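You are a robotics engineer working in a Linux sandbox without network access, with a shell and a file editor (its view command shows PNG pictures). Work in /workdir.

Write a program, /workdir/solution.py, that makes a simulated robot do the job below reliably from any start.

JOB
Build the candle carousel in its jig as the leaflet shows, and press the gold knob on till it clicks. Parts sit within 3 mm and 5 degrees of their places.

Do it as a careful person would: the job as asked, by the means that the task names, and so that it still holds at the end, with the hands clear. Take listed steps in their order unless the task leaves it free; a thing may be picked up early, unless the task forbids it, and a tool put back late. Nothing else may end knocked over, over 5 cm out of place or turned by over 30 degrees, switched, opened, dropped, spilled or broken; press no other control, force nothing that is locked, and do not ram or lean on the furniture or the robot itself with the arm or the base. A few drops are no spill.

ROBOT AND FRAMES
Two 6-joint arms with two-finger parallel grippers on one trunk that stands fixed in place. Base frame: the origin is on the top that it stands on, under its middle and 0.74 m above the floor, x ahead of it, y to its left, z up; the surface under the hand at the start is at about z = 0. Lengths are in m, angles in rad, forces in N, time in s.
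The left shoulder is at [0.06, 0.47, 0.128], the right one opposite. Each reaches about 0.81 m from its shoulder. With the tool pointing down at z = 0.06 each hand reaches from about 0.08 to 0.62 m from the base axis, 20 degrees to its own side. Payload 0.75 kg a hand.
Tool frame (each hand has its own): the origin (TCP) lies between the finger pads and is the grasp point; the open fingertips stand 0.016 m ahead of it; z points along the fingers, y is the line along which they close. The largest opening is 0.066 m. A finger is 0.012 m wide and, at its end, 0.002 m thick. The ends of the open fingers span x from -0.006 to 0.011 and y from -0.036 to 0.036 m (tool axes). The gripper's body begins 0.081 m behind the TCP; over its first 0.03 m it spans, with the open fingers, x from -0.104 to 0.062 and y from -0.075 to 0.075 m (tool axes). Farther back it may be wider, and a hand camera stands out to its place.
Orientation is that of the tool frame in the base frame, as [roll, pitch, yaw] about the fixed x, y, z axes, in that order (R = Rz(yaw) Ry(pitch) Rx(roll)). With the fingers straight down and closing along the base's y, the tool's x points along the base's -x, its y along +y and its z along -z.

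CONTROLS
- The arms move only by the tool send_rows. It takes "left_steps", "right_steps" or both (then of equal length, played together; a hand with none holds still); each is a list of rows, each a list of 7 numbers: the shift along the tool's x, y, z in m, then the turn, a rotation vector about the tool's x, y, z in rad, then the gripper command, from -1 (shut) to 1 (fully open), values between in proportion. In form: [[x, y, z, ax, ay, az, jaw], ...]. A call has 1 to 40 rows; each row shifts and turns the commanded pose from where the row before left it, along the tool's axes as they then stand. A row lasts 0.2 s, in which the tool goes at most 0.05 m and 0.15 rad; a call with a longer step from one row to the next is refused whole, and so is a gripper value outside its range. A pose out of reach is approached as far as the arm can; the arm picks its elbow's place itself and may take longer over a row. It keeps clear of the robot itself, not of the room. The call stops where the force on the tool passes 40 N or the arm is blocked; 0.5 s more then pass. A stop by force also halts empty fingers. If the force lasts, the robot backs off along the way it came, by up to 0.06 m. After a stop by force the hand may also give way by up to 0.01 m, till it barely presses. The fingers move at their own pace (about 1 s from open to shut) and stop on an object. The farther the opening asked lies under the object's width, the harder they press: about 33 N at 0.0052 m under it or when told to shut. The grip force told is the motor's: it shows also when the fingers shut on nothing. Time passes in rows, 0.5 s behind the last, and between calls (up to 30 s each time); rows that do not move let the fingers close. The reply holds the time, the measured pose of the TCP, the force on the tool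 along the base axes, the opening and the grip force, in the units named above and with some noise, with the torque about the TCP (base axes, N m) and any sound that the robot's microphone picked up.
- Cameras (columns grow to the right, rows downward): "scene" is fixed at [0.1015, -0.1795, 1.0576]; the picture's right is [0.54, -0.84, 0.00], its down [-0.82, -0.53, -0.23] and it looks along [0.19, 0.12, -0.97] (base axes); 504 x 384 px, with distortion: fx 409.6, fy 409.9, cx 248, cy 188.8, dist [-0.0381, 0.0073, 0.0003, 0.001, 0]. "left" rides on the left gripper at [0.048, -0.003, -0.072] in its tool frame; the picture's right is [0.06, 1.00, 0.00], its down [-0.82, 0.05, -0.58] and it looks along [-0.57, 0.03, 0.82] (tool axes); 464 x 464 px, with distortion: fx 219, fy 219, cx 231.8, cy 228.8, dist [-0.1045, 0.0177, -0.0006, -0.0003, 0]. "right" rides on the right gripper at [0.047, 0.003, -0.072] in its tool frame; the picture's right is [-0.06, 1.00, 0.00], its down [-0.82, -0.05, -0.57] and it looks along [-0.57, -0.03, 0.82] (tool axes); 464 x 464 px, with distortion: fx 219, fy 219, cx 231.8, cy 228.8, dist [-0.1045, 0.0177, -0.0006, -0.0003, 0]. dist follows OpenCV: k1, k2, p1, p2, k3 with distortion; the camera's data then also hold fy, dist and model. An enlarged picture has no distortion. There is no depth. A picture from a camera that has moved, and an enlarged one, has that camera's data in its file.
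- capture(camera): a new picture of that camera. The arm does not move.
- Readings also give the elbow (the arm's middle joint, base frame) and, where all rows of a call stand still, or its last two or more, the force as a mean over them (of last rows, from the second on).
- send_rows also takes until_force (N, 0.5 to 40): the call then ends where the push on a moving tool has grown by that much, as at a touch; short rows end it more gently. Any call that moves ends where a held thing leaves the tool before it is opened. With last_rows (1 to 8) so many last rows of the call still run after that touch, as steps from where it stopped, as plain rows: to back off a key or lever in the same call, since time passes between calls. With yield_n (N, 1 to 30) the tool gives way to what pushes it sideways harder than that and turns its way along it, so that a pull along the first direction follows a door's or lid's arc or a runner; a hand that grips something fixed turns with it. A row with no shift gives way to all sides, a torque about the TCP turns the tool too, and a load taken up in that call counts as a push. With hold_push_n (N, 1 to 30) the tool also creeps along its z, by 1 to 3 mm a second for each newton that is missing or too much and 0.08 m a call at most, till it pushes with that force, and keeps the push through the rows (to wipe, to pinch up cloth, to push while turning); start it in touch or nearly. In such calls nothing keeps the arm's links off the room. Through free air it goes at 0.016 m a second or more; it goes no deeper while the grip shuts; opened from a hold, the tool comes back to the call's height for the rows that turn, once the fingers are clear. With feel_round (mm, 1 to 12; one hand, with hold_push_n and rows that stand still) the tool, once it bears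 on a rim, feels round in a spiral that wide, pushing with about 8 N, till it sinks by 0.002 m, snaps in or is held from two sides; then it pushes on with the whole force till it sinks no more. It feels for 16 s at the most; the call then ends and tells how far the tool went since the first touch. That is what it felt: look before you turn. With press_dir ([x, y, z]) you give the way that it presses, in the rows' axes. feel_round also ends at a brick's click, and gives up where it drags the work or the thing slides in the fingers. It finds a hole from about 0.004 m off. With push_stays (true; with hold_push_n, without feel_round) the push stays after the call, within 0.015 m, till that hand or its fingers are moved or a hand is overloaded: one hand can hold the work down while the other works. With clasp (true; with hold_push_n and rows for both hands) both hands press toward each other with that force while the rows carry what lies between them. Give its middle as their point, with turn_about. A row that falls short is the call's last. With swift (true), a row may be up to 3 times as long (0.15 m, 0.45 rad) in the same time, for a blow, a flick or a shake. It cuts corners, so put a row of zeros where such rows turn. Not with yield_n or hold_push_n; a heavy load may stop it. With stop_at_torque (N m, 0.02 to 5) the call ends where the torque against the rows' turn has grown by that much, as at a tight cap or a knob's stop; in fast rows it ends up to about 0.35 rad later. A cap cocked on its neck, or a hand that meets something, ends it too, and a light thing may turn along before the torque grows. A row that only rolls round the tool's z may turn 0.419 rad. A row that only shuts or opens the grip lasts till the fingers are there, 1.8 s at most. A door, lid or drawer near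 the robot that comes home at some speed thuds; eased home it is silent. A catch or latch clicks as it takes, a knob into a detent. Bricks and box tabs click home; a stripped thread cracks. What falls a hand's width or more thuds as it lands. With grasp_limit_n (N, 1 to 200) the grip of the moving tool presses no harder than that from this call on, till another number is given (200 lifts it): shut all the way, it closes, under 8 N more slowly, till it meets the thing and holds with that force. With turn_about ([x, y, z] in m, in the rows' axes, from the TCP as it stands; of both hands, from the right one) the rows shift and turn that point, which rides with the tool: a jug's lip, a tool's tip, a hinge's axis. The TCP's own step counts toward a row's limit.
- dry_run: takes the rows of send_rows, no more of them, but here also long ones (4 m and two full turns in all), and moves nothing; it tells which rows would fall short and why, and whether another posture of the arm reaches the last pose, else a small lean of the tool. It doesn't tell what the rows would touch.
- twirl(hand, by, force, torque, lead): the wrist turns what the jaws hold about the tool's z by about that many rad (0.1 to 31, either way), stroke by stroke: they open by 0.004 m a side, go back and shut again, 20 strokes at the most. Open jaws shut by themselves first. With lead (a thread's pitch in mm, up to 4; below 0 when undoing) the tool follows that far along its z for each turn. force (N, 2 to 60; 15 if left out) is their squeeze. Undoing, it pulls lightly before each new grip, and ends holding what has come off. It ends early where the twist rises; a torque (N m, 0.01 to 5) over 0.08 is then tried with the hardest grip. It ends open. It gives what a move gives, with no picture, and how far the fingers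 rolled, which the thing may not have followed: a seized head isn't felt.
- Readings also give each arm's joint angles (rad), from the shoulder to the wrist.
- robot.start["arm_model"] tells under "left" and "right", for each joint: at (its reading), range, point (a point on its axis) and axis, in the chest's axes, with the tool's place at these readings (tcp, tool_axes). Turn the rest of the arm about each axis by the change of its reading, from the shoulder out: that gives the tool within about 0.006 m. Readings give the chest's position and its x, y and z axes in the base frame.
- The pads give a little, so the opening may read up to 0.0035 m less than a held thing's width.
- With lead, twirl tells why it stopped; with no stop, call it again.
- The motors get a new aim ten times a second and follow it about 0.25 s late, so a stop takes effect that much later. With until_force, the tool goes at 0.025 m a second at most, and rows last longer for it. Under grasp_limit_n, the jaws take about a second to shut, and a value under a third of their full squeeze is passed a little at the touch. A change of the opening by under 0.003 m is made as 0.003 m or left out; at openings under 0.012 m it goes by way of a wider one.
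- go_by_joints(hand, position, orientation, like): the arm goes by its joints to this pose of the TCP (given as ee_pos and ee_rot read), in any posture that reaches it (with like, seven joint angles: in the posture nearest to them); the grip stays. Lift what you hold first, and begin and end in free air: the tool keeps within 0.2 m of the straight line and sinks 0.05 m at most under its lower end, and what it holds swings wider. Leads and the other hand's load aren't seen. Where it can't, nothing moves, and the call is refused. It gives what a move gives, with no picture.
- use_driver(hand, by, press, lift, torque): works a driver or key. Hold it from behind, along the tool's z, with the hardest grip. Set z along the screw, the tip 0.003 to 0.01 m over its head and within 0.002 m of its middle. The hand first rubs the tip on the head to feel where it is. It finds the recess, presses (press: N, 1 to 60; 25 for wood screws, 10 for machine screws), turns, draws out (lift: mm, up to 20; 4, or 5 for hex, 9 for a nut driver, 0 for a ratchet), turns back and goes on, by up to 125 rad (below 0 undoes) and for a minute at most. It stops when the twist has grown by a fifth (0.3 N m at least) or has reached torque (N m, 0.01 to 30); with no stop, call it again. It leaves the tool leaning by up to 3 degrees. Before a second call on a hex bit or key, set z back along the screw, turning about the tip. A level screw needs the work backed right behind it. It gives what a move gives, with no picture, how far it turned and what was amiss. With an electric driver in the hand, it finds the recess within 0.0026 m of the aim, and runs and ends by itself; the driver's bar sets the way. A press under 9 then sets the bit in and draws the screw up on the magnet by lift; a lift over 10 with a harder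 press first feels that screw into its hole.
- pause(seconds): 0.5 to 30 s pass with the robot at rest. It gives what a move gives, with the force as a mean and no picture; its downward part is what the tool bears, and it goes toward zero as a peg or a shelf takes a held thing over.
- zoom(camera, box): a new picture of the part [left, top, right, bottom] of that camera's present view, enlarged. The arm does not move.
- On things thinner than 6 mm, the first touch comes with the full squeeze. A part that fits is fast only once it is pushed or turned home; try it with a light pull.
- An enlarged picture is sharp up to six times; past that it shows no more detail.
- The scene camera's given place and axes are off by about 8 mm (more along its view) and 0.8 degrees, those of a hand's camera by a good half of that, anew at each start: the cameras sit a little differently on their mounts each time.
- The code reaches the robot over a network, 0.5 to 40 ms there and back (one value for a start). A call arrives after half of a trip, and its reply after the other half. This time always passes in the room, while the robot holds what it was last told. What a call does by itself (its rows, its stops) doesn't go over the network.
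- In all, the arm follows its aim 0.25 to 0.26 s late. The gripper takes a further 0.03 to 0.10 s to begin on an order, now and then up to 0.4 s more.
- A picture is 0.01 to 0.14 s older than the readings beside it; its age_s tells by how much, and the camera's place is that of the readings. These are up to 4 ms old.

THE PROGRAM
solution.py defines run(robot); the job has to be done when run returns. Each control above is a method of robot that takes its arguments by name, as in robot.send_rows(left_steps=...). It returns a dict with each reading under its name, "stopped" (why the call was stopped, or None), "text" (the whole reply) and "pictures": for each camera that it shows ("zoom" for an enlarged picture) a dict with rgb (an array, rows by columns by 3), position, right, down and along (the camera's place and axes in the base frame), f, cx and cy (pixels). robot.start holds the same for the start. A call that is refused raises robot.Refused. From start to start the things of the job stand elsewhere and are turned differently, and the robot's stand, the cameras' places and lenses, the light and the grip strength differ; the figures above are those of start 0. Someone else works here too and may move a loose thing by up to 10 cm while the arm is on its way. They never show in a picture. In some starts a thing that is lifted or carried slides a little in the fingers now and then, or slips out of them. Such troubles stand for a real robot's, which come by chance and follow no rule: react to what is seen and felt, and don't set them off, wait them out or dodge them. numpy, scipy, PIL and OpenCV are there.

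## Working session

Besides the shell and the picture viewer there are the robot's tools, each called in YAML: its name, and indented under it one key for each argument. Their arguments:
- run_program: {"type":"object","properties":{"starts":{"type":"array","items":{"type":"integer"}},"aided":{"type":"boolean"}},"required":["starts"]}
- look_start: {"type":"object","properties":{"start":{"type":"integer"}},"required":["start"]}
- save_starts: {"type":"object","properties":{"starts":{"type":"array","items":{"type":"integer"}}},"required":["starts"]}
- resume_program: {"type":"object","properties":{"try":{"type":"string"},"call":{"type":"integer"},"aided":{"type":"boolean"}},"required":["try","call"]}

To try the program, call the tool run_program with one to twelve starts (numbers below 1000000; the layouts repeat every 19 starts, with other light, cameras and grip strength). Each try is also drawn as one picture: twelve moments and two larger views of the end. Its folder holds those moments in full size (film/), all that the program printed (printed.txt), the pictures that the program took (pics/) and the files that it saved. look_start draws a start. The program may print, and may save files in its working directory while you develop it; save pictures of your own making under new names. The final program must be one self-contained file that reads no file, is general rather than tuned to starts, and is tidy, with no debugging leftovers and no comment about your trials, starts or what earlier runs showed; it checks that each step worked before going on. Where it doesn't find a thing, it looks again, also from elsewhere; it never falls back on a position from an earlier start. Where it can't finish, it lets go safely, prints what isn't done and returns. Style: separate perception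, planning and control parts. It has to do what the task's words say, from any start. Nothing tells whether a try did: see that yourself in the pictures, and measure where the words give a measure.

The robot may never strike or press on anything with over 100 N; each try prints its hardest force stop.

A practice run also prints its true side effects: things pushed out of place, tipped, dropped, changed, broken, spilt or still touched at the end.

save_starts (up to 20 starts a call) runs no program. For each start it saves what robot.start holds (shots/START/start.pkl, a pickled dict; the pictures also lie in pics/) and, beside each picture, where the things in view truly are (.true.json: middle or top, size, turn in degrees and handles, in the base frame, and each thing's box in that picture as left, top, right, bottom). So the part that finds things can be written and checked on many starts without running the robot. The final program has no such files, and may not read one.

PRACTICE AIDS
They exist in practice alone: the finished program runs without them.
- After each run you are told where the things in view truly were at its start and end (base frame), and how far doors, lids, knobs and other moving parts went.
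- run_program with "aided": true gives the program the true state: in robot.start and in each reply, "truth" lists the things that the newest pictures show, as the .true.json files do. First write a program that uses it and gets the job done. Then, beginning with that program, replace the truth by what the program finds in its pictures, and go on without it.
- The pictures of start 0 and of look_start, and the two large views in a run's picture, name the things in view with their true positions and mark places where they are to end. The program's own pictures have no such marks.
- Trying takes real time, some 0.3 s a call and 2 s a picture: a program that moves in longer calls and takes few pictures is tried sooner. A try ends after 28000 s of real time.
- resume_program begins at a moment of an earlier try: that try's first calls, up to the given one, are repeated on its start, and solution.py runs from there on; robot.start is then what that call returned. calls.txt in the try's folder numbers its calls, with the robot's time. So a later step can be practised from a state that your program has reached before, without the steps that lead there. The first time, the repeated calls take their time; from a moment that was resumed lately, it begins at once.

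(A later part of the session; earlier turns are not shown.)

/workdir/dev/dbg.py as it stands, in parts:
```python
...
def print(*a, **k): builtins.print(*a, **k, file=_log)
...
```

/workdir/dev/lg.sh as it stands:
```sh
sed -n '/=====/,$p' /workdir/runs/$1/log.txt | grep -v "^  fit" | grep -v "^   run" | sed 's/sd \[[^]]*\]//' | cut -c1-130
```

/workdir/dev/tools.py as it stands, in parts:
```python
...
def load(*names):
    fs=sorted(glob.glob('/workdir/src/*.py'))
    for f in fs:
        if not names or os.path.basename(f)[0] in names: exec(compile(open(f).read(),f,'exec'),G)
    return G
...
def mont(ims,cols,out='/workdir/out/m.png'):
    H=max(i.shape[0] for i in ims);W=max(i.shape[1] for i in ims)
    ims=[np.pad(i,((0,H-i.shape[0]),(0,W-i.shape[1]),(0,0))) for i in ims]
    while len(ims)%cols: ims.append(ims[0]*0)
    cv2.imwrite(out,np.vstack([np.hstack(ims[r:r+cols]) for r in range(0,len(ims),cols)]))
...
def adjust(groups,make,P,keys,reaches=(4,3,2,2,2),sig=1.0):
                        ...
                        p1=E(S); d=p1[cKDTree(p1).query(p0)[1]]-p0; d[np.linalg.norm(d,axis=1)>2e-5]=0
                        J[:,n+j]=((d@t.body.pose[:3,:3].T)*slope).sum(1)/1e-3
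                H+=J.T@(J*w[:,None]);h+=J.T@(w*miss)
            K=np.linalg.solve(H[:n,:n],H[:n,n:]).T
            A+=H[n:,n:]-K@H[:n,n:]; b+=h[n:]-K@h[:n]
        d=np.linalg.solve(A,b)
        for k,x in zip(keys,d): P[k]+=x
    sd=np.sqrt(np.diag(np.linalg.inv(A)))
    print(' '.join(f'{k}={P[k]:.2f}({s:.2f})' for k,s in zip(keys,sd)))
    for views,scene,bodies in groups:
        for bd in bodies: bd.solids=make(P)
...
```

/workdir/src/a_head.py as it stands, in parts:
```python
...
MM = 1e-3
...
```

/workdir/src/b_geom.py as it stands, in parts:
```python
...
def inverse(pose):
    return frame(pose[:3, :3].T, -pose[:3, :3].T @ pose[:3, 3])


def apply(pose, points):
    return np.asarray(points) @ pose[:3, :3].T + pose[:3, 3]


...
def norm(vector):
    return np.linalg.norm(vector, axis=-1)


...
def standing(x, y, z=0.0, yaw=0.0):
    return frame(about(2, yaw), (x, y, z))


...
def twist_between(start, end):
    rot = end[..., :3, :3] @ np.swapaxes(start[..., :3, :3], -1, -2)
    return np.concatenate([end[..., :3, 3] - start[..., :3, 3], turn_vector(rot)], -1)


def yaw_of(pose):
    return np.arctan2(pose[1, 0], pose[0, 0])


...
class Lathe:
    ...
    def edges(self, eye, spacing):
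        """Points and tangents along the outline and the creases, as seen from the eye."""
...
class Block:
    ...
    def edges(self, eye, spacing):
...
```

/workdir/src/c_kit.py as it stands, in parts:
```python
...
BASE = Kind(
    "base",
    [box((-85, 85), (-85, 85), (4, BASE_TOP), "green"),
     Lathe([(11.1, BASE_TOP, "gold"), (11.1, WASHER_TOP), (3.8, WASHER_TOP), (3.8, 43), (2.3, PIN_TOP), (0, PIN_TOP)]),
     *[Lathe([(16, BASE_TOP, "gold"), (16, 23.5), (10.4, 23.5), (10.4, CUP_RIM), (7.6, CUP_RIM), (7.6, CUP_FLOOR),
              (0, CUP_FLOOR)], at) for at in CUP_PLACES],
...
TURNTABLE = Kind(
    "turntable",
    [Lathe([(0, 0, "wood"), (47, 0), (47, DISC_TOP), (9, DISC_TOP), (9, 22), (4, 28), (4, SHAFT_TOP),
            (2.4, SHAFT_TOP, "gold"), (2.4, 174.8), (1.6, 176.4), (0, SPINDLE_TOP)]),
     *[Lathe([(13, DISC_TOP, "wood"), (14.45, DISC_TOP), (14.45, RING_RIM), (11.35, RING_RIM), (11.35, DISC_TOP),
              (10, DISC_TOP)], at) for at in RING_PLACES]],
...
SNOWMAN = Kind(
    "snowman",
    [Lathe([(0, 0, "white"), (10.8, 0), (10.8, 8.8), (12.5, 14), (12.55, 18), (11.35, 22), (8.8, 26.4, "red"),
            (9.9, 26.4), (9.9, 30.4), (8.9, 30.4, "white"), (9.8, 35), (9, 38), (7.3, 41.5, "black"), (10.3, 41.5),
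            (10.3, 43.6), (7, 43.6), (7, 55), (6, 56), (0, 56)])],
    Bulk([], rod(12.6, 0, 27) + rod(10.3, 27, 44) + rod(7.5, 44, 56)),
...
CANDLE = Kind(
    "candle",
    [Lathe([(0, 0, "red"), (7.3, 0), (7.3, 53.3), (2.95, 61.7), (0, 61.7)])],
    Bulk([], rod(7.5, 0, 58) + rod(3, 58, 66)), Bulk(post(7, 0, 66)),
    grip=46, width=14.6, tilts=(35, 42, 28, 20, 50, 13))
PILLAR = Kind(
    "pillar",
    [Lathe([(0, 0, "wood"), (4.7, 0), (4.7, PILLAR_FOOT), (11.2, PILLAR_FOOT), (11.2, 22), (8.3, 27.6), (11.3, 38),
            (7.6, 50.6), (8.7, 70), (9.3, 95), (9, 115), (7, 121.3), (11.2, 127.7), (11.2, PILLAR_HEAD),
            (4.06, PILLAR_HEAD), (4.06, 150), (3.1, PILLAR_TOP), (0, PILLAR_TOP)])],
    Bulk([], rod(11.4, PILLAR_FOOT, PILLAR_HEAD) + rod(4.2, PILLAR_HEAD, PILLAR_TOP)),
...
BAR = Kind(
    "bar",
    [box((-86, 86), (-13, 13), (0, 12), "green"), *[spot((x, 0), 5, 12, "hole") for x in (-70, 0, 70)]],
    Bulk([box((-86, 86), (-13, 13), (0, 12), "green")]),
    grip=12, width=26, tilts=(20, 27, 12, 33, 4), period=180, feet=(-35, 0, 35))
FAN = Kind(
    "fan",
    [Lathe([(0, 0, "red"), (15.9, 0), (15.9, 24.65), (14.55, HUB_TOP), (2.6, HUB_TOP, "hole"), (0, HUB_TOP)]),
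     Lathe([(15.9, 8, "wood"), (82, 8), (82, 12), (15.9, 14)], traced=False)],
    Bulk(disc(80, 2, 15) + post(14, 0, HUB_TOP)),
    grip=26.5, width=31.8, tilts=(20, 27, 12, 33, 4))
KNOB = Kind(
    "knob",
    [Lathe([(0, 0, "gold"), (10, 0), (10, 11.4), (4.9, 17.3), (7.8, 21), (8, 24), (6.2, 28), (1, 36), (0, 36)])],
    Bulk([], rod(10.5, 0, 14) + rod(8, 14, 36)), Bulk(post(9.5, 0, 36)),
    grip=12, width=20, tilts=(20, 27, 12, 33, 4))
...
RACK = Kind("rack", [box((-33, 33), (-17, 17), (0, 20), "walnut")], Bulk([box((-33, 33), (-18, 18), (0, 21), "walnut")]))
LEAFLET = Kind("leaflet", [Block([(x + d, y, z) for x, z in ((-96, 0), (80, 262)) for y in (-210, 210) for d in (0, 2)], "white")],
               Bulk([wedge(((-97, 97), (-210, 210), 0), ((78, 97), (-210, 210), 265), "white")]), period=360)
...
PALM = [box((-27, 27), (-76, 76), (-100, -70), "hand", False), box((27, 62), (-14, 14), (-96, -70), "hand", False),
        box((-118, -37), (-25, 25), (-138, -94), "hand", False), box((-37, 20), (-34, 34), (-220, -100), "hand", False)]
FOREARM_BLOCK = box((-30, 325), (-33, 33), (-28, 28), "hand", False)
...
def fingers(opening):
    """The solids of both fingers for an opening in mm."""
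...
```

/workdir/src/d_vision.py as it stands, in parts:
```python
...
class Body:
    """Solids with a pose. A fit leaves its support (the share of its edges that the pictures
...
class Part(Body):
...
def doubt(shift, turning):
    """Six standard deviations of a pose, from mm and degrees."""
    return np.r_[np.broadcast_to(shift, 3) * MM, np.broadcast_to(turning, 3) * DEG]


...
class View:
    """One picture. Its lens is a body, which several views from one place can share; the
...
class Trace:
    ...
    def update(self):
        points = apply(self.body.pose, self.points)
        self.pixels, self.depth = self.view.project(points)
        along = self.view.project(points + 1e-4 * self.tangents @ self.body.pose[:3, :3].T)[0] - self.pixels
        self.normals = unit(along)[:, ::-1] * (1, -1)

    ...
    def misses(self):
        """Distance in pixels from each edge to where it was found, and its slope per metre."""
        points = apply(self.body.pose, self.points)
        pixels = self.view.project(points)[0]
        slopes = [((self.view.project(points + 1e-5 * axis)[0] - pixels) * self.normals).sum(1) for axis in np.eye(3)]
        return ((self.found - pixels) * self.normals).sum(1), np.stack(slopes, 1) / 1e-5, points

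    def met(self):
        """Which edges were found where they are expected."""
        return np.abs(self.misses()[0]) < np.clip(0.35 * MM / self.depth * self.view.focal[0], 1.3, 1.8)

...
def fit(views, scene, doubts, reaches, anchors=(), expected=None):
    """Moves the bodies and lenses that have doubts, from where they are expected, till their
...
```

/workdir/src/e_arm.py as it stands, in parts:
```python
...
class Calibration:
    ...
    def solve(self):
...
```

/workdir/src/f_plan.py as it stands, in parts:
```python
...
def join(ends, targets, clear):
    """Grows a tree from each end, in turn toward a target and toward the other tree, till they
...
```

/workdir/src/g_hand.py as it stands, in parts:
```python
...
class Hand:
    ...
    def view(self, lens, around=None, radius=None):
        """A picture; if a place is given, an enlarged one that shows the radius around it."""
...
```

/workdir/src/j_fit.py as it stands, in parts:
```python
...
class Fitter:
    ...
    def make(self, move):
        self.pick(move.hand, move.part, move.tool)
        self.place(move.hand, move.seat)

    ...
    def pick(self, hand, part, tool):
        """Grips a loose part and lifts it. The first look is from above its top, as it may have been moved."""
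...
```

run_program:
  starts: [5,7,0]
  aided: true

```text
start 5: the program ran to its end; ended at 442 s after 320 calls; force stops 0; side effects: carousel candle0 is still touched; picture: runs/019_start5/film.png
truly, at the start (base frame, m): spindle turntable middle [0.127, 0.152, 0.089], turned 92.0 degrees; snowman figure middle [0.325, 0.197, 0.028], turned 121.0 degrees; snowman figure middle [0.459, 0.303, 0.028], turned 57.0 degrees; snowman figure middle [0.486, -0.053, 0.028], turned -96.0 degrees; taper candle middle [0.46, -0.122, 0.038], turned -90.0 degrees; taper candle middle [0.46, -0.177, 0.038], turned -90.0 degrees; taper candle middle [0.46, -0.232, 0.038], turned -90.0 degrees; taper candle middle [0.46, -0.287, 0.038], turned -90.0 degrees; turned pillar middle [0.385, 0.243, 0.082], turned -90.0 degrees; turned pillar middle [0.385, 0.177, 0.082], turned -90.0 degrees; bridge bar middle [0.337, 0.375, 0.006], turned 159.0 degrees; fan wheel middle [0.169, -0.207, 0.013], turned 118.0 degrees; spindle knob middle [0.484, 0.158, 0.018], turned 111.0 degrees; carousel base middle [0.33, 0.02, 0.024], turned -90.0 degrees; carousel leaflet middle [0.643, -0.044, 0.133], turned -90.0 degrees; ball knob middle [0.296, 0.485, 0.01], turned 0.0 degrees
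truly, at the end (base frame, m): spindle turntable middle [0.33, 0.02, 0.115], turned 35.0 degrees; snowman figure middle [0.348, -0.005, 0.062], turned -165.0 degrees; snowman figure middle [0.343, 0.048, 0.062], turned 104.0 degrees; snowman figure middle [0.299, 0.017, 0.062], turned -44.0 degrees; taper candle middle [0.268, 0.083, 0.056], turned -60.0 degrees; taper candle middle [0.46, -0.177, 0.038], turned -90.0 degrees; taper candle middle [0.46, -0.232, 0.038], turned -90.0 degrees; taper candle middle [0.46, -0.287, 0.038], turned -90.0 degrees; turned pillar middle [0.385, 0.243, 0.082], turned -90.0 degrees; turned pillar middle [0.385, 0.177, 0.082], turned -90.0 degrees; bridge bar middle [0.337, 0.375, 0.006], turned 159.0 degrees; fan wheel middle [0.169, -0.207, 0.013], turned 118.0 degrees; spindle knob middle [0.484, 0.158, 0.018], turned 111.0 degrees; carousel base middle [0.33, 0.02, 0.024], turned -90.0 degrees; ball knob middle [0.24, 0.485, 0.01], turned 0.0 degrees; ball knob middle [0.296, 0.485, 0.01], turned 0.0 degrees

start 7: the program ran to its end; ended at 361 s after 257 calls; force stops 1, the hardest at 42 N; side effects: carousel snowman0 is still touched; picture: runs/019_start7/film.png
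truly, at the start (base frame, m): spindle turntable middle [0.39, 0.247, 0.089], turned -72.0 degrees; snowman figure middle [0.133, -0.037, 0.028], turned 124.0 degrees; snowman figure middle [0.173, -0.107, 0.028], turned -123.0 degrees; snowman figure middle [0.206, 0.266, 0.028], turned 128.0 degrees; taper candle middle [0.46, -0.222, 0.038], turned -90.0 degrees; taper candle middle [0.46, -0.277, 0.038], turned -90.0 degrees; taper candle middle [0.46, -0.332, 0.038], turned -90.0 degrees; taper candle middle [0.46, -0.387, 0.038], turned -90.0 degrees; turned pillar middle [0.385, 0.143, 0.082], turned -90.0 degrees; turned pillar middle [0.385, 0.077, 0.082], turned -90.0 degrees; bridge bar middle [0.522, 0.139, 0.006], turned 99.0 degrees; fan wheel middle [0.249, -0.355, 0.013], turned -28.0 degrees; spindle knob middle [0.477, -0.126, 0.018], turned 62.0 degrees; carousel base middle [0.33, -0.08, 0.024], turned -90.0 degrees; ball knob middle [0.352, 0.385, 0.01], turned 0.0 degrees; ball knob middle [0.408, 0.385, 0.01], turned 0.0 degrees
truly, at the end (base frame, m): spindle turntable middle [0.33, -0.085, 0.115], turned -104.0 degrees; snowman figure middle [0.337, -0.111, 0.062], turned 21.0 degrees; snowman figure middle [0.3, -0.075, 0.063], turned -32.0 degrees; snowman figure middle [0.206, 0.266, 0.028], turned 128.0 degrees; taper candle middle [0.46, -0.222, 0.038], turned -90.0 degrees; taper candle middle [0.46, -0.277, 0.038], turned -90.0 degrees; taper candle middle [0.46, -0.332, 0.038], turned -90.0 degrees; taper candle middle [0.46, -0.387, 0.038], turned -90.0 degrees; turned pillar middle [0.385, 0.143, 0.082], turned -90.0 degrees; turned pillar middle [0.385, 0.077, 0.082], turned -90.0 degrees; bridge bar middle [0.522, 0.139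, 0.006], turned 99.0 degrees; fan wheel middle [0.249, -0.355, 0.013], turned -28.0 degrees; spindle knob middle [0.212, 0.089, 0.018], turned 95.0 degrees; carousel base middle [0.33, -0.081, 0.024], turned -90.0 degrees; carousel leaflet middle [0.665, -0.067, 0.133], turned -89.0 degrees; ball knob middle [0.24, 0.385, 0.01], turned 0.0 degrees

start 0: the program ran to its end; ended at 405 s after 315 calls; force stops 0; side effects: carousel candle0 is still touched; picture: runs/019_start0/film.png
truly, at the start (base frame, m): spindle turntable middle [0.285, 0.243, 0.089], turned -144.0 degrees; snowman figure middle [0.509, 0.026, 0.028], turned -11.0 degrees; snowman figure middle [0.475, -0.105, 0.028], turned -14.0 degrees; snowman figure middle [0.263, 0.069, 0.028], turned -56.0 degrees; taper candle middle [0.46, -0.272, 0.038], turned -90.0 degrees; taper candle middle [0.46, -0.327, 0.038], turned -90.0 degrees; taper candle middle [0.46, -0.382, 0.038], turned -90.0 degrees; taper candle middle [0.46, -0.437, 0.038], turned -90.0 degrees; turned pillar middle [0.385, 0.093, 0.082], turned -90.0 degrees; turned pillar middle [0.385, 0.027, 0.082], turned -90.0 degrees; bridge bar middle [0.448, 0.226, 0.006], turned 49.0 degrees; fan wheel middle [0.161, -0.322, 0.013], turned -86.0 degrees; spindle knob middle [0.154, -0.149, 0.018], turned 63.0 degrees; carousel base middle [0.33, -0.13, 0.024], turned -90.0 degrees; ball knob middle [0.352, 0.335, 0.01], turned 0.0 degrees; ball knob middle [0.296, 0.335, 0.01], turned 0.0 degrees
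truly, at the end (base frame, m): spindle turntable middle [0.33, -0.13, 0.115], turned -69.0 degrees; snowman figure middle [0.335, -0.1, 0.062], turned -19.0 degrees; snowman figure middle [0.3, -0.141, 0.062], turned -69.0 degrees; snowman figure middle [0.353, -0.15, 0.062], turned 86.0 degrees; taper candle middle [0.267, -0.069, 0.056], turned 31.0 degrees; taper candle middle [0.46, -0.327, 0.038], turned -90.0 degrees; taper candle middle [0.46, -0.382, 0.038], turned -90.0 degrees; taper candle middle [0.46, -0.437, 0.038], turned -90.0 degrees; turned pillar middle [0.385, 0.093, 0.082], turned -90.0 degrees; turned pillar middle [0.385, 0.027, 0.082], turned -90.0 degrees; bridge bar middle [0.448, 0.226, 0.006], turned 49.0 degrees; fan wheel middle [0.161, -0.322, 0.013], turned -86.0 degrees; spindle knob middle [0.154, -0.149, 0.018], turned 63.0 degrees; carousel base middle [0.329, -0.131, 0.024], turned -89.0 degrees; ball knob middle [0.24, 0.335, 0.01], turned 0.0 degrees; ball knob middle [0.296, 0.335, 0.01], turned 0.0 degrees
```

```bash
cd /workdir && sh dev/lg.sh 019_start7 | tail -32; echo; sh dev/lg.sh 019_start5 | tail -32; echo;  sh dev/lg.sh 019_start0 | tail -25
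```

```text
watch [0.43 0.14 0.21] lean [-0.11 -0.28] 0.79  [2.8, -6.5, 0.2] 0.0164
===== snowman left 38.0 Seat 194.2
reached [-0.24  0.24 -0.76 -0.02  0.2  -0.03]
gripped snowman left 0.0192
watch [ 0.29  1.15 16.4 ] lean [ 1.26 -2.28] 0.56  [0.9, -0.6, 2.3] 0.0192
watch [ 0.01  0.1  10.11] lean [-0.61 -0.09] 0.54  [-0.3, -1.8, 3.0] 0.0192
enter 5.999999999999999
watch [-0.13 -0.75  2.03] lean [ 0.08 -0.81] 0.58  [0.8, -0.6, 1.7] 0.0192
watch [ 0.31 -0.7   1.31] lean [ 0.97 -1.99] 0.57  [1.7, -3.1, 6.3] 0.0189
pushed 2 []
watch [ 0.2  -0.74  1.  ] lean [-1.29 -1.32] 0.58  [0.1, -1.0, 9.8] 0.0189
pushed 5 []
watch [-0.16 -0.47  0.68] lean [ 0.11 -0.66] 0.66  [1.6, -4.6, -1.6] 0.0279
===== snowman right 38.0 Seat 249.6
reached [ 0.87  0.9   0.01  0.32 -0.14  0.15]
gripped snowman right 0.0195
watch [-2.17 -1.2  16.68] lean [-0.2   1.65] 0.63  [0.8, 0.9, 2.1] 0.0195
watch [-0.54 -2.04 17.64] lean [2.88 3.05] 0.23  [-3.0, -4.4, 16.5] 0.013
watch [-0.24 -2.37 17.12] lean [-0.49 -0.55] 0.20  [-5.4, -8.2, 38.1] 0.013
watch [-0.52 -2.15 17.59] lean [-1.16  1.17] 0.22  [-5.2, -4.5, 25.9] 0.013
self.run(goal)
    ~~~~~~~~^^^^^^
  File "solution.py", line 1393, in run
    hand.send([*lead, lead[-1], *(end + np.outer(np.linspace(1, 0, 6), self.back) - self.trail)])
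    ~~~~~~~~~^^^^^^^^^^^^^^^^^^^^^^^^^^^^^^^^^^^^^^^^^^^^^^^^^^^^^^^^^^^^^^^^^^^^^^^^^^^^^^^^^^^^
  File "solution.py", line 1864, in _s
    try: _send(self,commands,**o)
         ~~~~~^^^^^^^^^^^^^^^^^^^
  File "solution.py", line 1306, in send
    raise Trouble(f"the {self.side} arm was stopped: {reply['stopped']}")
<run_path>.Trouble: the right arm was stopped: stopped in row 9 (right hand): the force on the tool passed its limit at 42 N (the 


pushed 2 []
watch [ 0.18 -0.24  0.72] lean [-0.03 -0.  ] 0.67  [-0.1, 1.2, -2.8] 0.028
===== candle right 35.0 Seat 377.7
reached [-0.8   0.16 -0.39 -0.09 -0.28 -0.09]
gripped candle right 0.0136
watch [ 1.75  0.69 22.1 ] lean [0.37 0.19] 0.64  [0.6, 0.2, 2.7] 0.0136
watch [-0.05 -0.28 16.97] lean [0.11 0.07] 0.67  [0.3, 1.3, 2.5] 0.0136
enter 12.299999999999997
watch [-0.37 -0.1   8.1 ] lean [0.01 0.14] 0.76  [0.2, 0.8, 2.0] 0.0136
watch [-0.25  0.74  3.03] lean [0.93 0.1 ] 0.81  [-0.7, -0.3, 10.9] 0.0136
pushed 2 []
watch [-0.11  0.69  3.  ] lean [0.27 0.28] 0.80  [-0.9, -0.2, 12.1] 0.0136
pushed 5 []
watch [-0.01  0.58  2.9 ] lean [0.17 0.71] 0.84  [-1.0, 0.0, 13.6] 0.0136
pushed 8 []
Traceback (most recent call last):
  File "solution.py", line 1901, in run
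    try: j.build()
         ~~~~~~~^^
  File "solution.py", line 1824, in build
    self.fitter.make(move)
    ~~~~~~~~~~~~~~~~^^^^^^
  File "solution.py", line 1629, in make
    self.place(move.hand, move.seat)
    ~~~~~~~~~~^^^^^^^^^^^^^^^^^^^^^^
  File "solution.py", line 1748, in place
    self.seat_home(hand, seat, helper, approach)
    ~~~~~~~~~~~~~~^^^^^^^^^^^^^^^^^^^^^^^^^^^^^^
  File "solution.py", line 1792, in seat_home
    raise Trouble(f"the {part.kind.name} doesn't go home")
<run_path>.Trouble: the candle doesn't go home


enter 12.299999999999997
watch [-0.35 -0.52  7.81] lean [0.26 0.56] 0.73  [0.1, 1.0, 2.4] 0.0134
watch [-0.04  0.19  3.46] lean [0.61 0.8 ] 0.66  [-0.9, -1.8, 10.6] 0.0134
pushed 2 []
watch [0.05 0.23 3.31] lean [0.22 0.74] 0.66  [-0.9, -0.5, 14.0] 0.0134
pushed 5 []
watch [0.1  0.11 3.63] lean [0.26 0.83] 0.67  [-0.6, -0.6, 15.3] 0.0134
pushed 8 []
Traceback (most recent call last):
  File "solution.py", line 1901, in run
    try: j.build()
         ~~~~~~~^^
  File "solution.py", line 1824, in build
    self.fitter.make(move)
    ~~~~~~~~~~~~~~~~^^^^^^
  File "solution.py", line 1629, in make
    self.place(move.hand, move.seat)
    ~~~~~~~~~~^^^^^^^^^^^^^^^^^^^^^^
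  File "solution.py", line 1748, in place
    self.seat_home(hand, seat, helper, approach)
    ~~~~~~~~~~~~~~^^^^^^^^^^^^^^^^^^^^^^^^^^^^^^
  File "solution.py", line 1792, in seat_home
    raise Trouble(f"the {part.kind.name} doesn't go home")
<run_path>.Trouble: the candle doesn't go home
```

```bash
cd /workdir && grep -n -A40 "===== snowman right" runs/019_start7/log.txt | cut -c1-170 | head -30; ls runs/019_start7/fit*.jpg | tail -8; ls runs/019_start5/fit*.jpg | tail -8
```

```text
102:===== snowman right 38.0 Seat 249.6
103-  fit 52 inspect: snowman 0.63 [-0.57 -0.48  0.5   0.2   0.16 -2.57]
104-  fit 53 inspect: snowman 0.67 [-0.38  0.02 -0.19  0.06 -0.    3.4 ]
105-  fit 54 inspect: snowman 0.60 [ 0.48 -0.17  0.34 -0.09 -0.1  13.21]
106-   run [0.75 0.87 0.59]
107-reached [ 0.87  0.9   0.01  0.32 -0.14  0.15]
108-gripped snowman right 0.0195
109-  fit 55 observe: snowman 0.60 [ 1.34  0.52  2.1  -0.39  1.74  0.01]
110-  fit 56 observe: snowman 0.63 [-0.57  0.69 -1.07 -2.    0.33 -0.09]; lens 0.77 [-0.88  0.59  0.35 -0.14 -0.17 -0.16]; lens 0.70 [ 0.38  0.17  1.87  0.41  0.23 -0.16]
111-watch [-2.17 -1.2  16.68] lean [-0.2   1.65] 0.63 sd [0.09 0.08 0.07 0.12 0.12 3.  ] [0.8, 0.9, 2.1] 0.0195
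112-   run [ 1.01 -0.52  0.41] [-0.15 -0.02 -0.23]
113-   run [ 0.25 -0.55 -0.33] [ 0.13  0.05 -0.27]
114-   run [1.84 0.69 5.97] [ 0.32 -0.06 -0.35]
115-   run [0.94 2.29 5.64] [ 0.74 -0.22 -0.22]
116-   run [0.45 3.33 5.93] [ 0.76 -0.   -0.27]
117-   run [0.33 2.34 5.45] [ 0.65 -0.08 -0.34]
118-  fit 57 observe: snowman 0.23 [-1.79 -2.54  1.74 -3.53  3.44  0.01]; lens 0.68 [-0.04  1.27  0.14 -0.13  0.    0.01]; lens 0.48 [0.18 0.59 1.58 0.4  0.06 0.04]; turn
119-watch [-0.54 -2.04 17.64] lean [2.88 3.05] 0.23 sd [0.1  0.11 0.09 0.25 0.2  2.99] [-3.0, -4.4, 16.5] 0.013
120-   run [1.74 2.34 8.25] [ 0.93 -0.39  0.11]
121-   run [1.09 4.84 8.21] [ 1.05 -0.56 -0.39]
122-   run [1.31 3.45 7.98] [ 0.93 -0.47 -0.08]
123-   run [1.6  2.03 7.93] [ 0.94 -0.19 -0.02]
124-   run [2.3  2.67 7.9 ] [ 0.83 -0.4  -0.35]
125-   run [2.45 2.64 7.91] [ 0.97 -0.75 -0.37]
126-  fit 58 observe: snowman 0.20 [-0.52 -3.01  0.02 -3.53  0.83 -0.01]; lens 0.61 [ 0.19  1.65 -0.28 -0.05  0.1   0.02]; lens 0.54 [0.04 0.22 1.5  0.39 0.1  0.14]; turn
127-watch [-0.24 -2.37 17.12] lean [-0.49 -0.55] 0.20 sd [0.1  0.13 0.09 0.22 0.16 3.  ] [-5.4, -8.2, 38.1] 0.013
128-   run [ 3.29  5.75 14.45] [ 1.7  -0.59 -0.44]
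129-   run [0.95 3.   8.52] [ 1.06 -0.31 -0.07]
130-   run [0.88 4.13 8.6 ] [ 1.22 -0.41  0.09]
131-   run [-0.67  4.94  8.53] [ 1.08 -0.17 -0.12]
runs/019_start7/fit052.jpg
runs/019_start7/fit053.jpg
runs/019_start7/fit054.jpg
runs/019_start7/fit055.jpg
runs/019_start7/fit056.jpg
runs/019_start7/fit057.jpg
runs/019_start7/fit058.jpg
runs/019_start7/fit059.jpg
runs/019_start5/fit067.jpg
runs/019_start5/fit068.jpg
runs/019_start5/fit069.jpg
runs/019_start5/fit070.jpg
runs/019_start5/fit071.jpg
runs/019_start5/fit072.jpg
runs/019_start5/fit073.jpg
runs/019_start5/fit074.jpg
```

```bash
cd /workdir && cat > dev/fm.py <<'E'
import sys,cv2,numpy as np
run=sys.argv[1]; ims=[cv2.imread(f'/workdir/runs/{run}/fit{int(n):03d}.jpg') for n in sys.argv[2:]]
W=max(i.shape[1] for i in ims)
cv2.imwrite('/workdir/out/m.png',np.vstack([np.pad(i,((0,0),(0,W-i.shape[1]),(0,0))) for i in ims]))
E
python3 dev/fm.py 019_start7 56 57; cp out/m.png out/m1.png; python3 dev/fm.py 019_start5 71 74
```

```text
(no output)
```

View /workdir/out/m1.png

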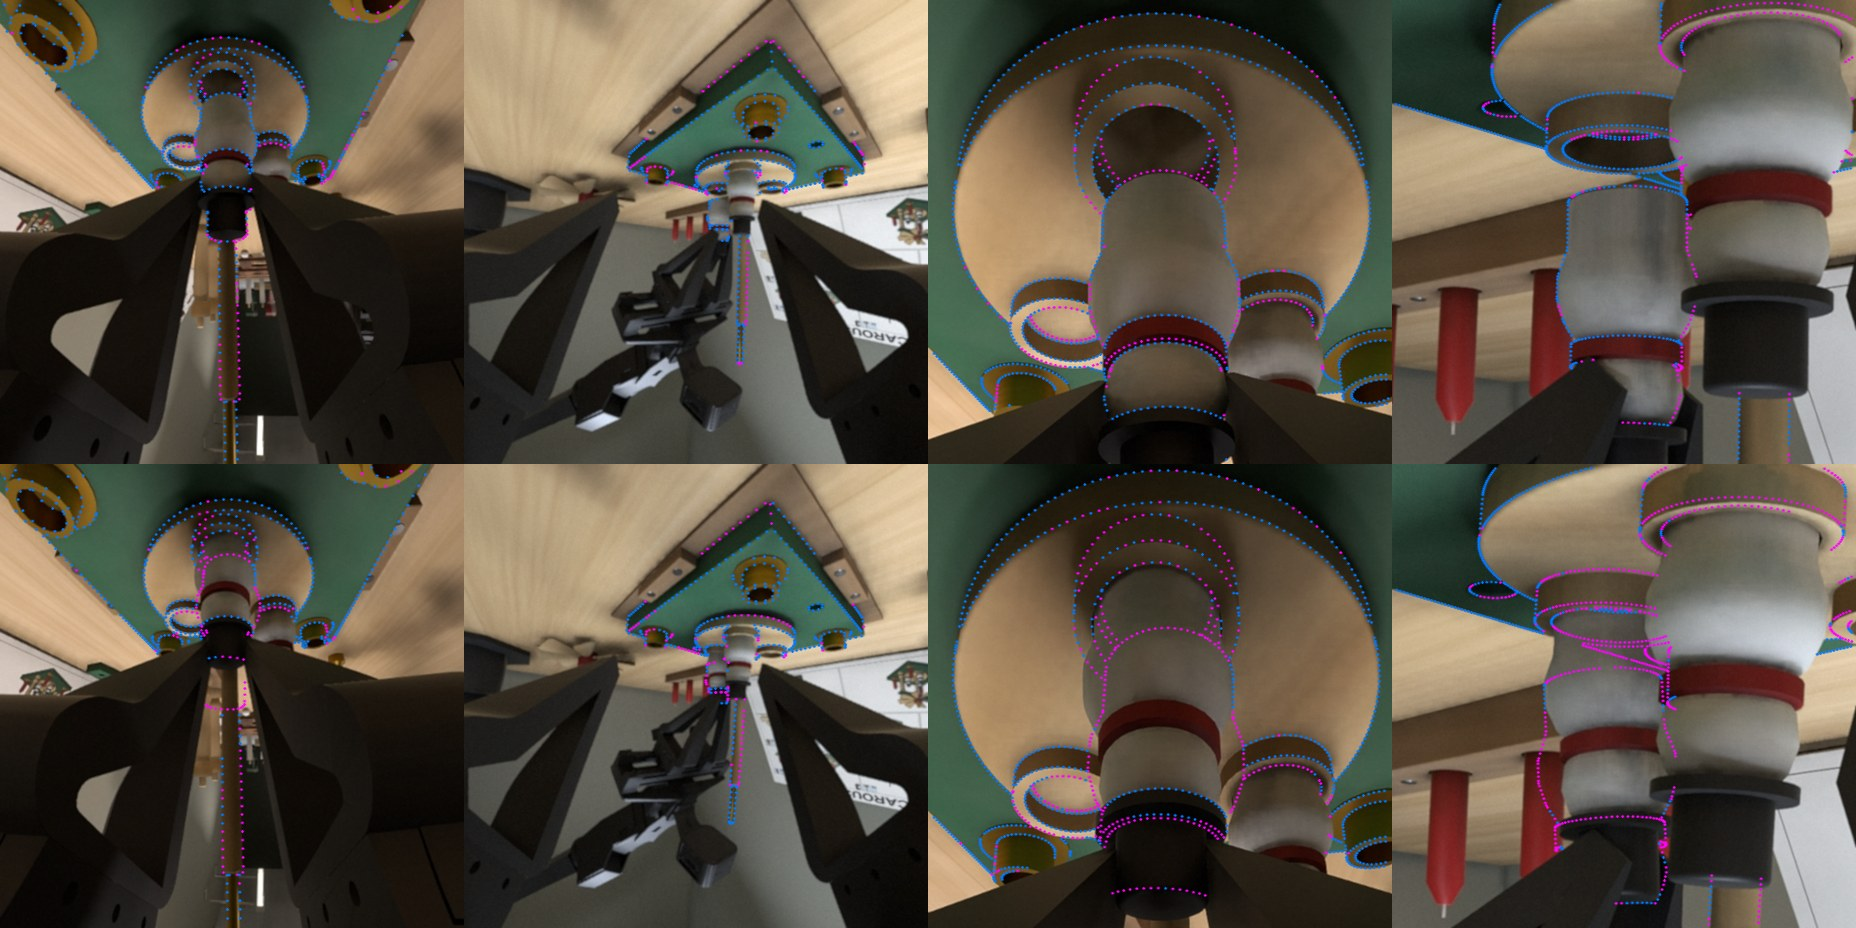

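View /workdir/out/m.png

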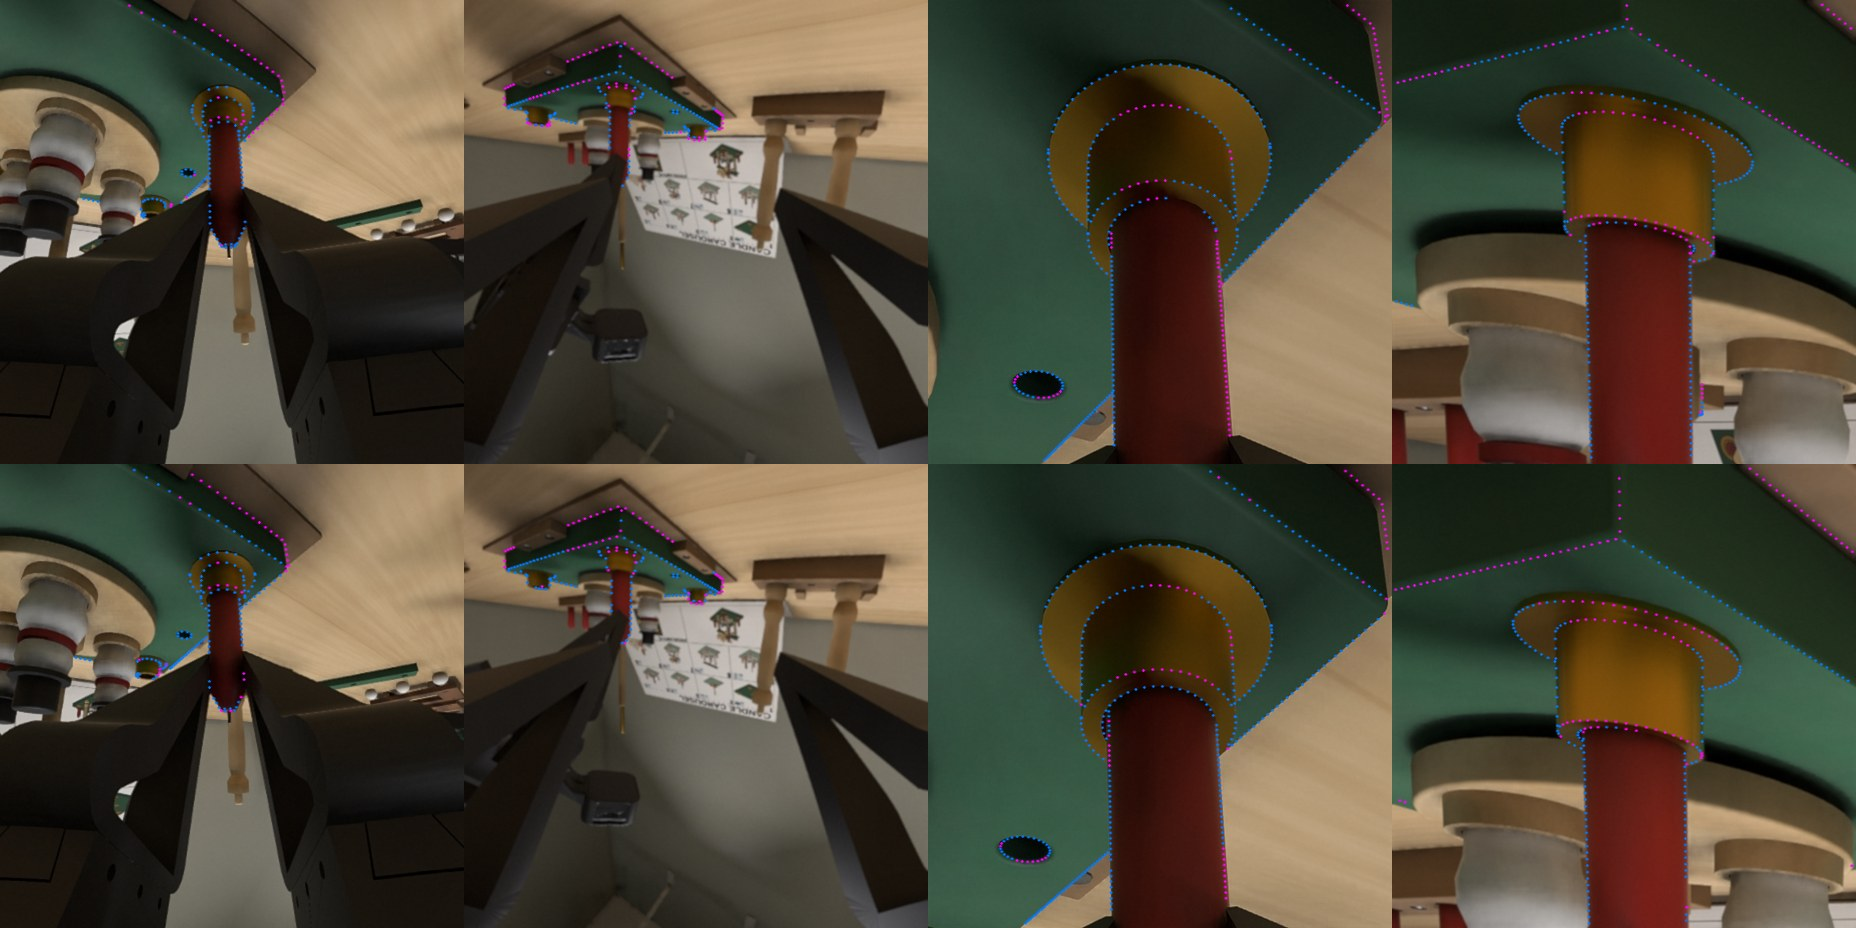

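```bash
cd /workdir && cat > dev/shape.py <<'E'
"""shape bundle adjustment from fits.pkl"""
from tools import *
from scipy.spatial import cKDTree
g=load(); globals().update(g)
KINDS={k.name:k for k in (BASE,TURNTABLE,SNOWMAN,CANDLE,PILLAR,BAR,FAN,KNOB,RACK,LEAFLET)}
def rebuild(F):
    lenses={}; views=[]
    for v in F['views']:
        L=lenses.setdefault(v['lens'],Body([],v['pose']))
        R=[Body(PALM if palm else [FOREARM_BLOCK] if n==1 else fingers(round((c/MM+0.13)*2*4)/4),pose) for palm,n,c,pose in v['riders']]
        views.append(View(v['pic'],L,R))
    scene=[];free=[];anch=[]
    for name,pose,d,a in F['scene']:
        if name not in KINDS: continue
        p=Part(KINDS[name],pose); scene.append(p)
        if d: free.append(p)
        if a: anch.append(p)
    return views,scene,free,anch
def groups_of(runs,name,pick=lambda F,views,free:True):
    out=[]
    for run in runs:
        for F in pickle.load(open(f'/workdir/runs/{run}/fits.pkl','rb')):
            views,scene,free,anch=rebuild(F)
            if not any(p.kind.name==name for p in free+anch) or not pick(F,views,free): continue
            doubts={}
            for p in free:
                doubts[p]=doubt((3,3,.3 if abs(p.pose[2,3])<.002 and not anch else 3),.2 if abs(p.pose[2,3])<.002 and not anch else 2)
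            for v in views: doubts[v.lens]=doubt(1,.25) if anch else doubt(.5,.15)
            exp={b:b.pose for b in doubts}
            for p in free:
                if abs(p.pose[2,3])<.002 and not anch: exp[p]=standing(*p.pose[:2,3],0,yaw_of(p.pose))
            out.append(dict(views=views,scene=scene,doubts=doubts,anch=anch,exp=exp,tag=f"{run}:{F['n']}"))
    return out
def adjust(groups,name,make,P,keys,reaches=(5,4,3,2,2),sig=1.0):
    for reach in reaches:
        A=np.eye(len(keys))/sig**2;b=np.zeros(len(keys))
        sol=make(P); per=[make({**P,k:P[k]+1e-3}) for k in keys]; sup=[]
        for G_ in groups:
            views,scene,doubts=G_['views'],G_['scene'],G_['doubts']
            for bd in scene:
                if bd.kind.name==name: bd.solids=sol
            trs=fit(views,scene,doubts,(reach,),G_['anch'],G_['exp']); G_['traces']=trs
            sup+=[bd.support for bd in [*doubts,*G_['anch']] if bd.solids is sol]
            free=list(doubts); n=6*len(free); H=np.zeros((n+len(keys),)*2); h=np.zeros(n+len(keys))
            for i,f in enumerate(free):
                H[6*i:6*i+6,6*i:6*i+6]=np.diag(doubts[f]**-2.); h[6*i:6*i+6]=doubts[f]**-2.*twist_between(f.pose,G_['exp'][f])
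            for t in trs:
                miss,slope,pts=t.misses(); w=t.weight/(1+(miss/(reach/2.5))**2)**2
                J=np.zeros((len(miss),len(h)))
                for f,sg in((t.body,1),(t.view.lens,-1)):
                    if f in doubts: i=free.index(f);J[:,6*i:6*i+6]=sg*np.c_[slope,np.cross(pts-f.pose[:3,3],slope)]
                if t.body.solids is sol:
                    eye=apply(inverse(t.body.pose),t.view.eye); sp=5*max(np.linalg.norm(eye),.08)/t.view.focal[0]
                    E=lambda S:np.vstack([s.edges(eye,sp)[0] for s in S if s.traced])
                    p0=E(sol); p0=p0[cKDTree(p0).query(t.points)[1]]
                    for j,S in enumerate(per):
                        p1=E(S); d=p1[cKDTree(p1).query(p0)[1]]-p0; d[np.linalg.norm(d,axis=1)>2e-5]=0
                        J[:,n+j]=((d@t.body.pose[:3,:3].T)*slope).sum(1)/1e-3
                H+=J.T@(J*w[:,None]);h+=J.T@(w*miss)
            K=np.linalg.solve(H[:n,:n],H[:n,n:]).T
            A+=H[n:,n:]-K@H[:n,n:]; b+=h[n:]-K@h[:n]
        d=np.linalg.solve(A,b)
        for k,x in zip(keys,d): P[k]+=x
        print(f'reach {reach} support {np.mean(sup):.2f}',flush=True)
    sd=np.sqrt(np.diag(np.linalg.inv(A)))
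    print(' '.join(f'{k}={P[k]:.2f}({s:.2f})' for k,s in zip(keys,sd)))
def show(items,cols=3,sc=1.4,dots=True,out='/workdir/out/m.png'):
    ims=[]
    for G_,i in items:
        v=G_['views'][i]; im=cv2.resize(v.rgb.astype(np.uint8)[...,::-1],None,fx=sc,fy=sc,interpolation=cv2.INTER_CUBIC).copy()
        im=(255*(im/255.)**.7).astype(np.uint8)
        for t in G_.get('traces',[]) if dots else []:
            if t.view is v:
                t.update()
                for p,o in zip(t.pixels,t.met()&(t.weight>.1)): cv2.circle(im,tuple(int(x) for x in ((p+.5)*sc-.5)*16),13,(255,120,0) if o else (255,0,255),-1,cv2.LINE_AA,4)
        cv2.putText(im,G_['tag'],(3,14),0,.45,(255,255,255)); ims.append(im)
    mont(ims,cols,out)
E
cd dev && cat > w2.py <<'E'
from shape import *
Gs=groups_of(['019_start5','019_start0'],'candle')
for G_ in Gs: print(G_['tag'],len(G_['views']),[p.pose[2,3].round(4) for p in G_['doubts'] if p.solids])
d={G_['tag']:G_ for G_ in Gs}
show([(Gs[1],1),(Gs[3],1),(Gs[4],2),(Gs[4],3),(Gs[5],2),(Gs[5],3)],dots=False)
E
python3 w2.py
```

```text
019_start5:65 2 [np.float64(0.0111)]
019_start5:66 2 [np.float64(0.0113)]
019_start5:67 2 [np.float64(0.0108)]
019_start5:68 2 [np.float64(0.053)]
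019_start5:69 4 [np.float64(0.0461)]
019_start5:70 4 [np.float64(0.041)]
019_start5:71 4 [np.float64(0.0321)]
019_start5:72 4 [np.float64(0.027)]
019_start5:73 4 [np.float64(0.027)]
019_start5:74 4 [np.float64(0.0269)]
019_start0:59 2 [np.float64(0.01)]
019_start0:60 2 [np.float64(0.0105)]
019_start0:61 2 [np.float64(0.0101)]
019_start0:62 2 [np.float64(0.0556)]
019_start0:63 4 [np.float64(0.046)]
019_start0:64 4 [np.float64(0.0388)]
019_start0:65 4 [np.float64(0.0403)]
019_start0:66 4 [np.float64(0.0385)]
019_start0:67 4 [np.float64(0.0318)]
019_start0:68 4 [np.float64(0.0275)]
019_start0:69 4 [np.float64(0.0273)]
019_start0:70 4 [np.float64(0.0276)]
```

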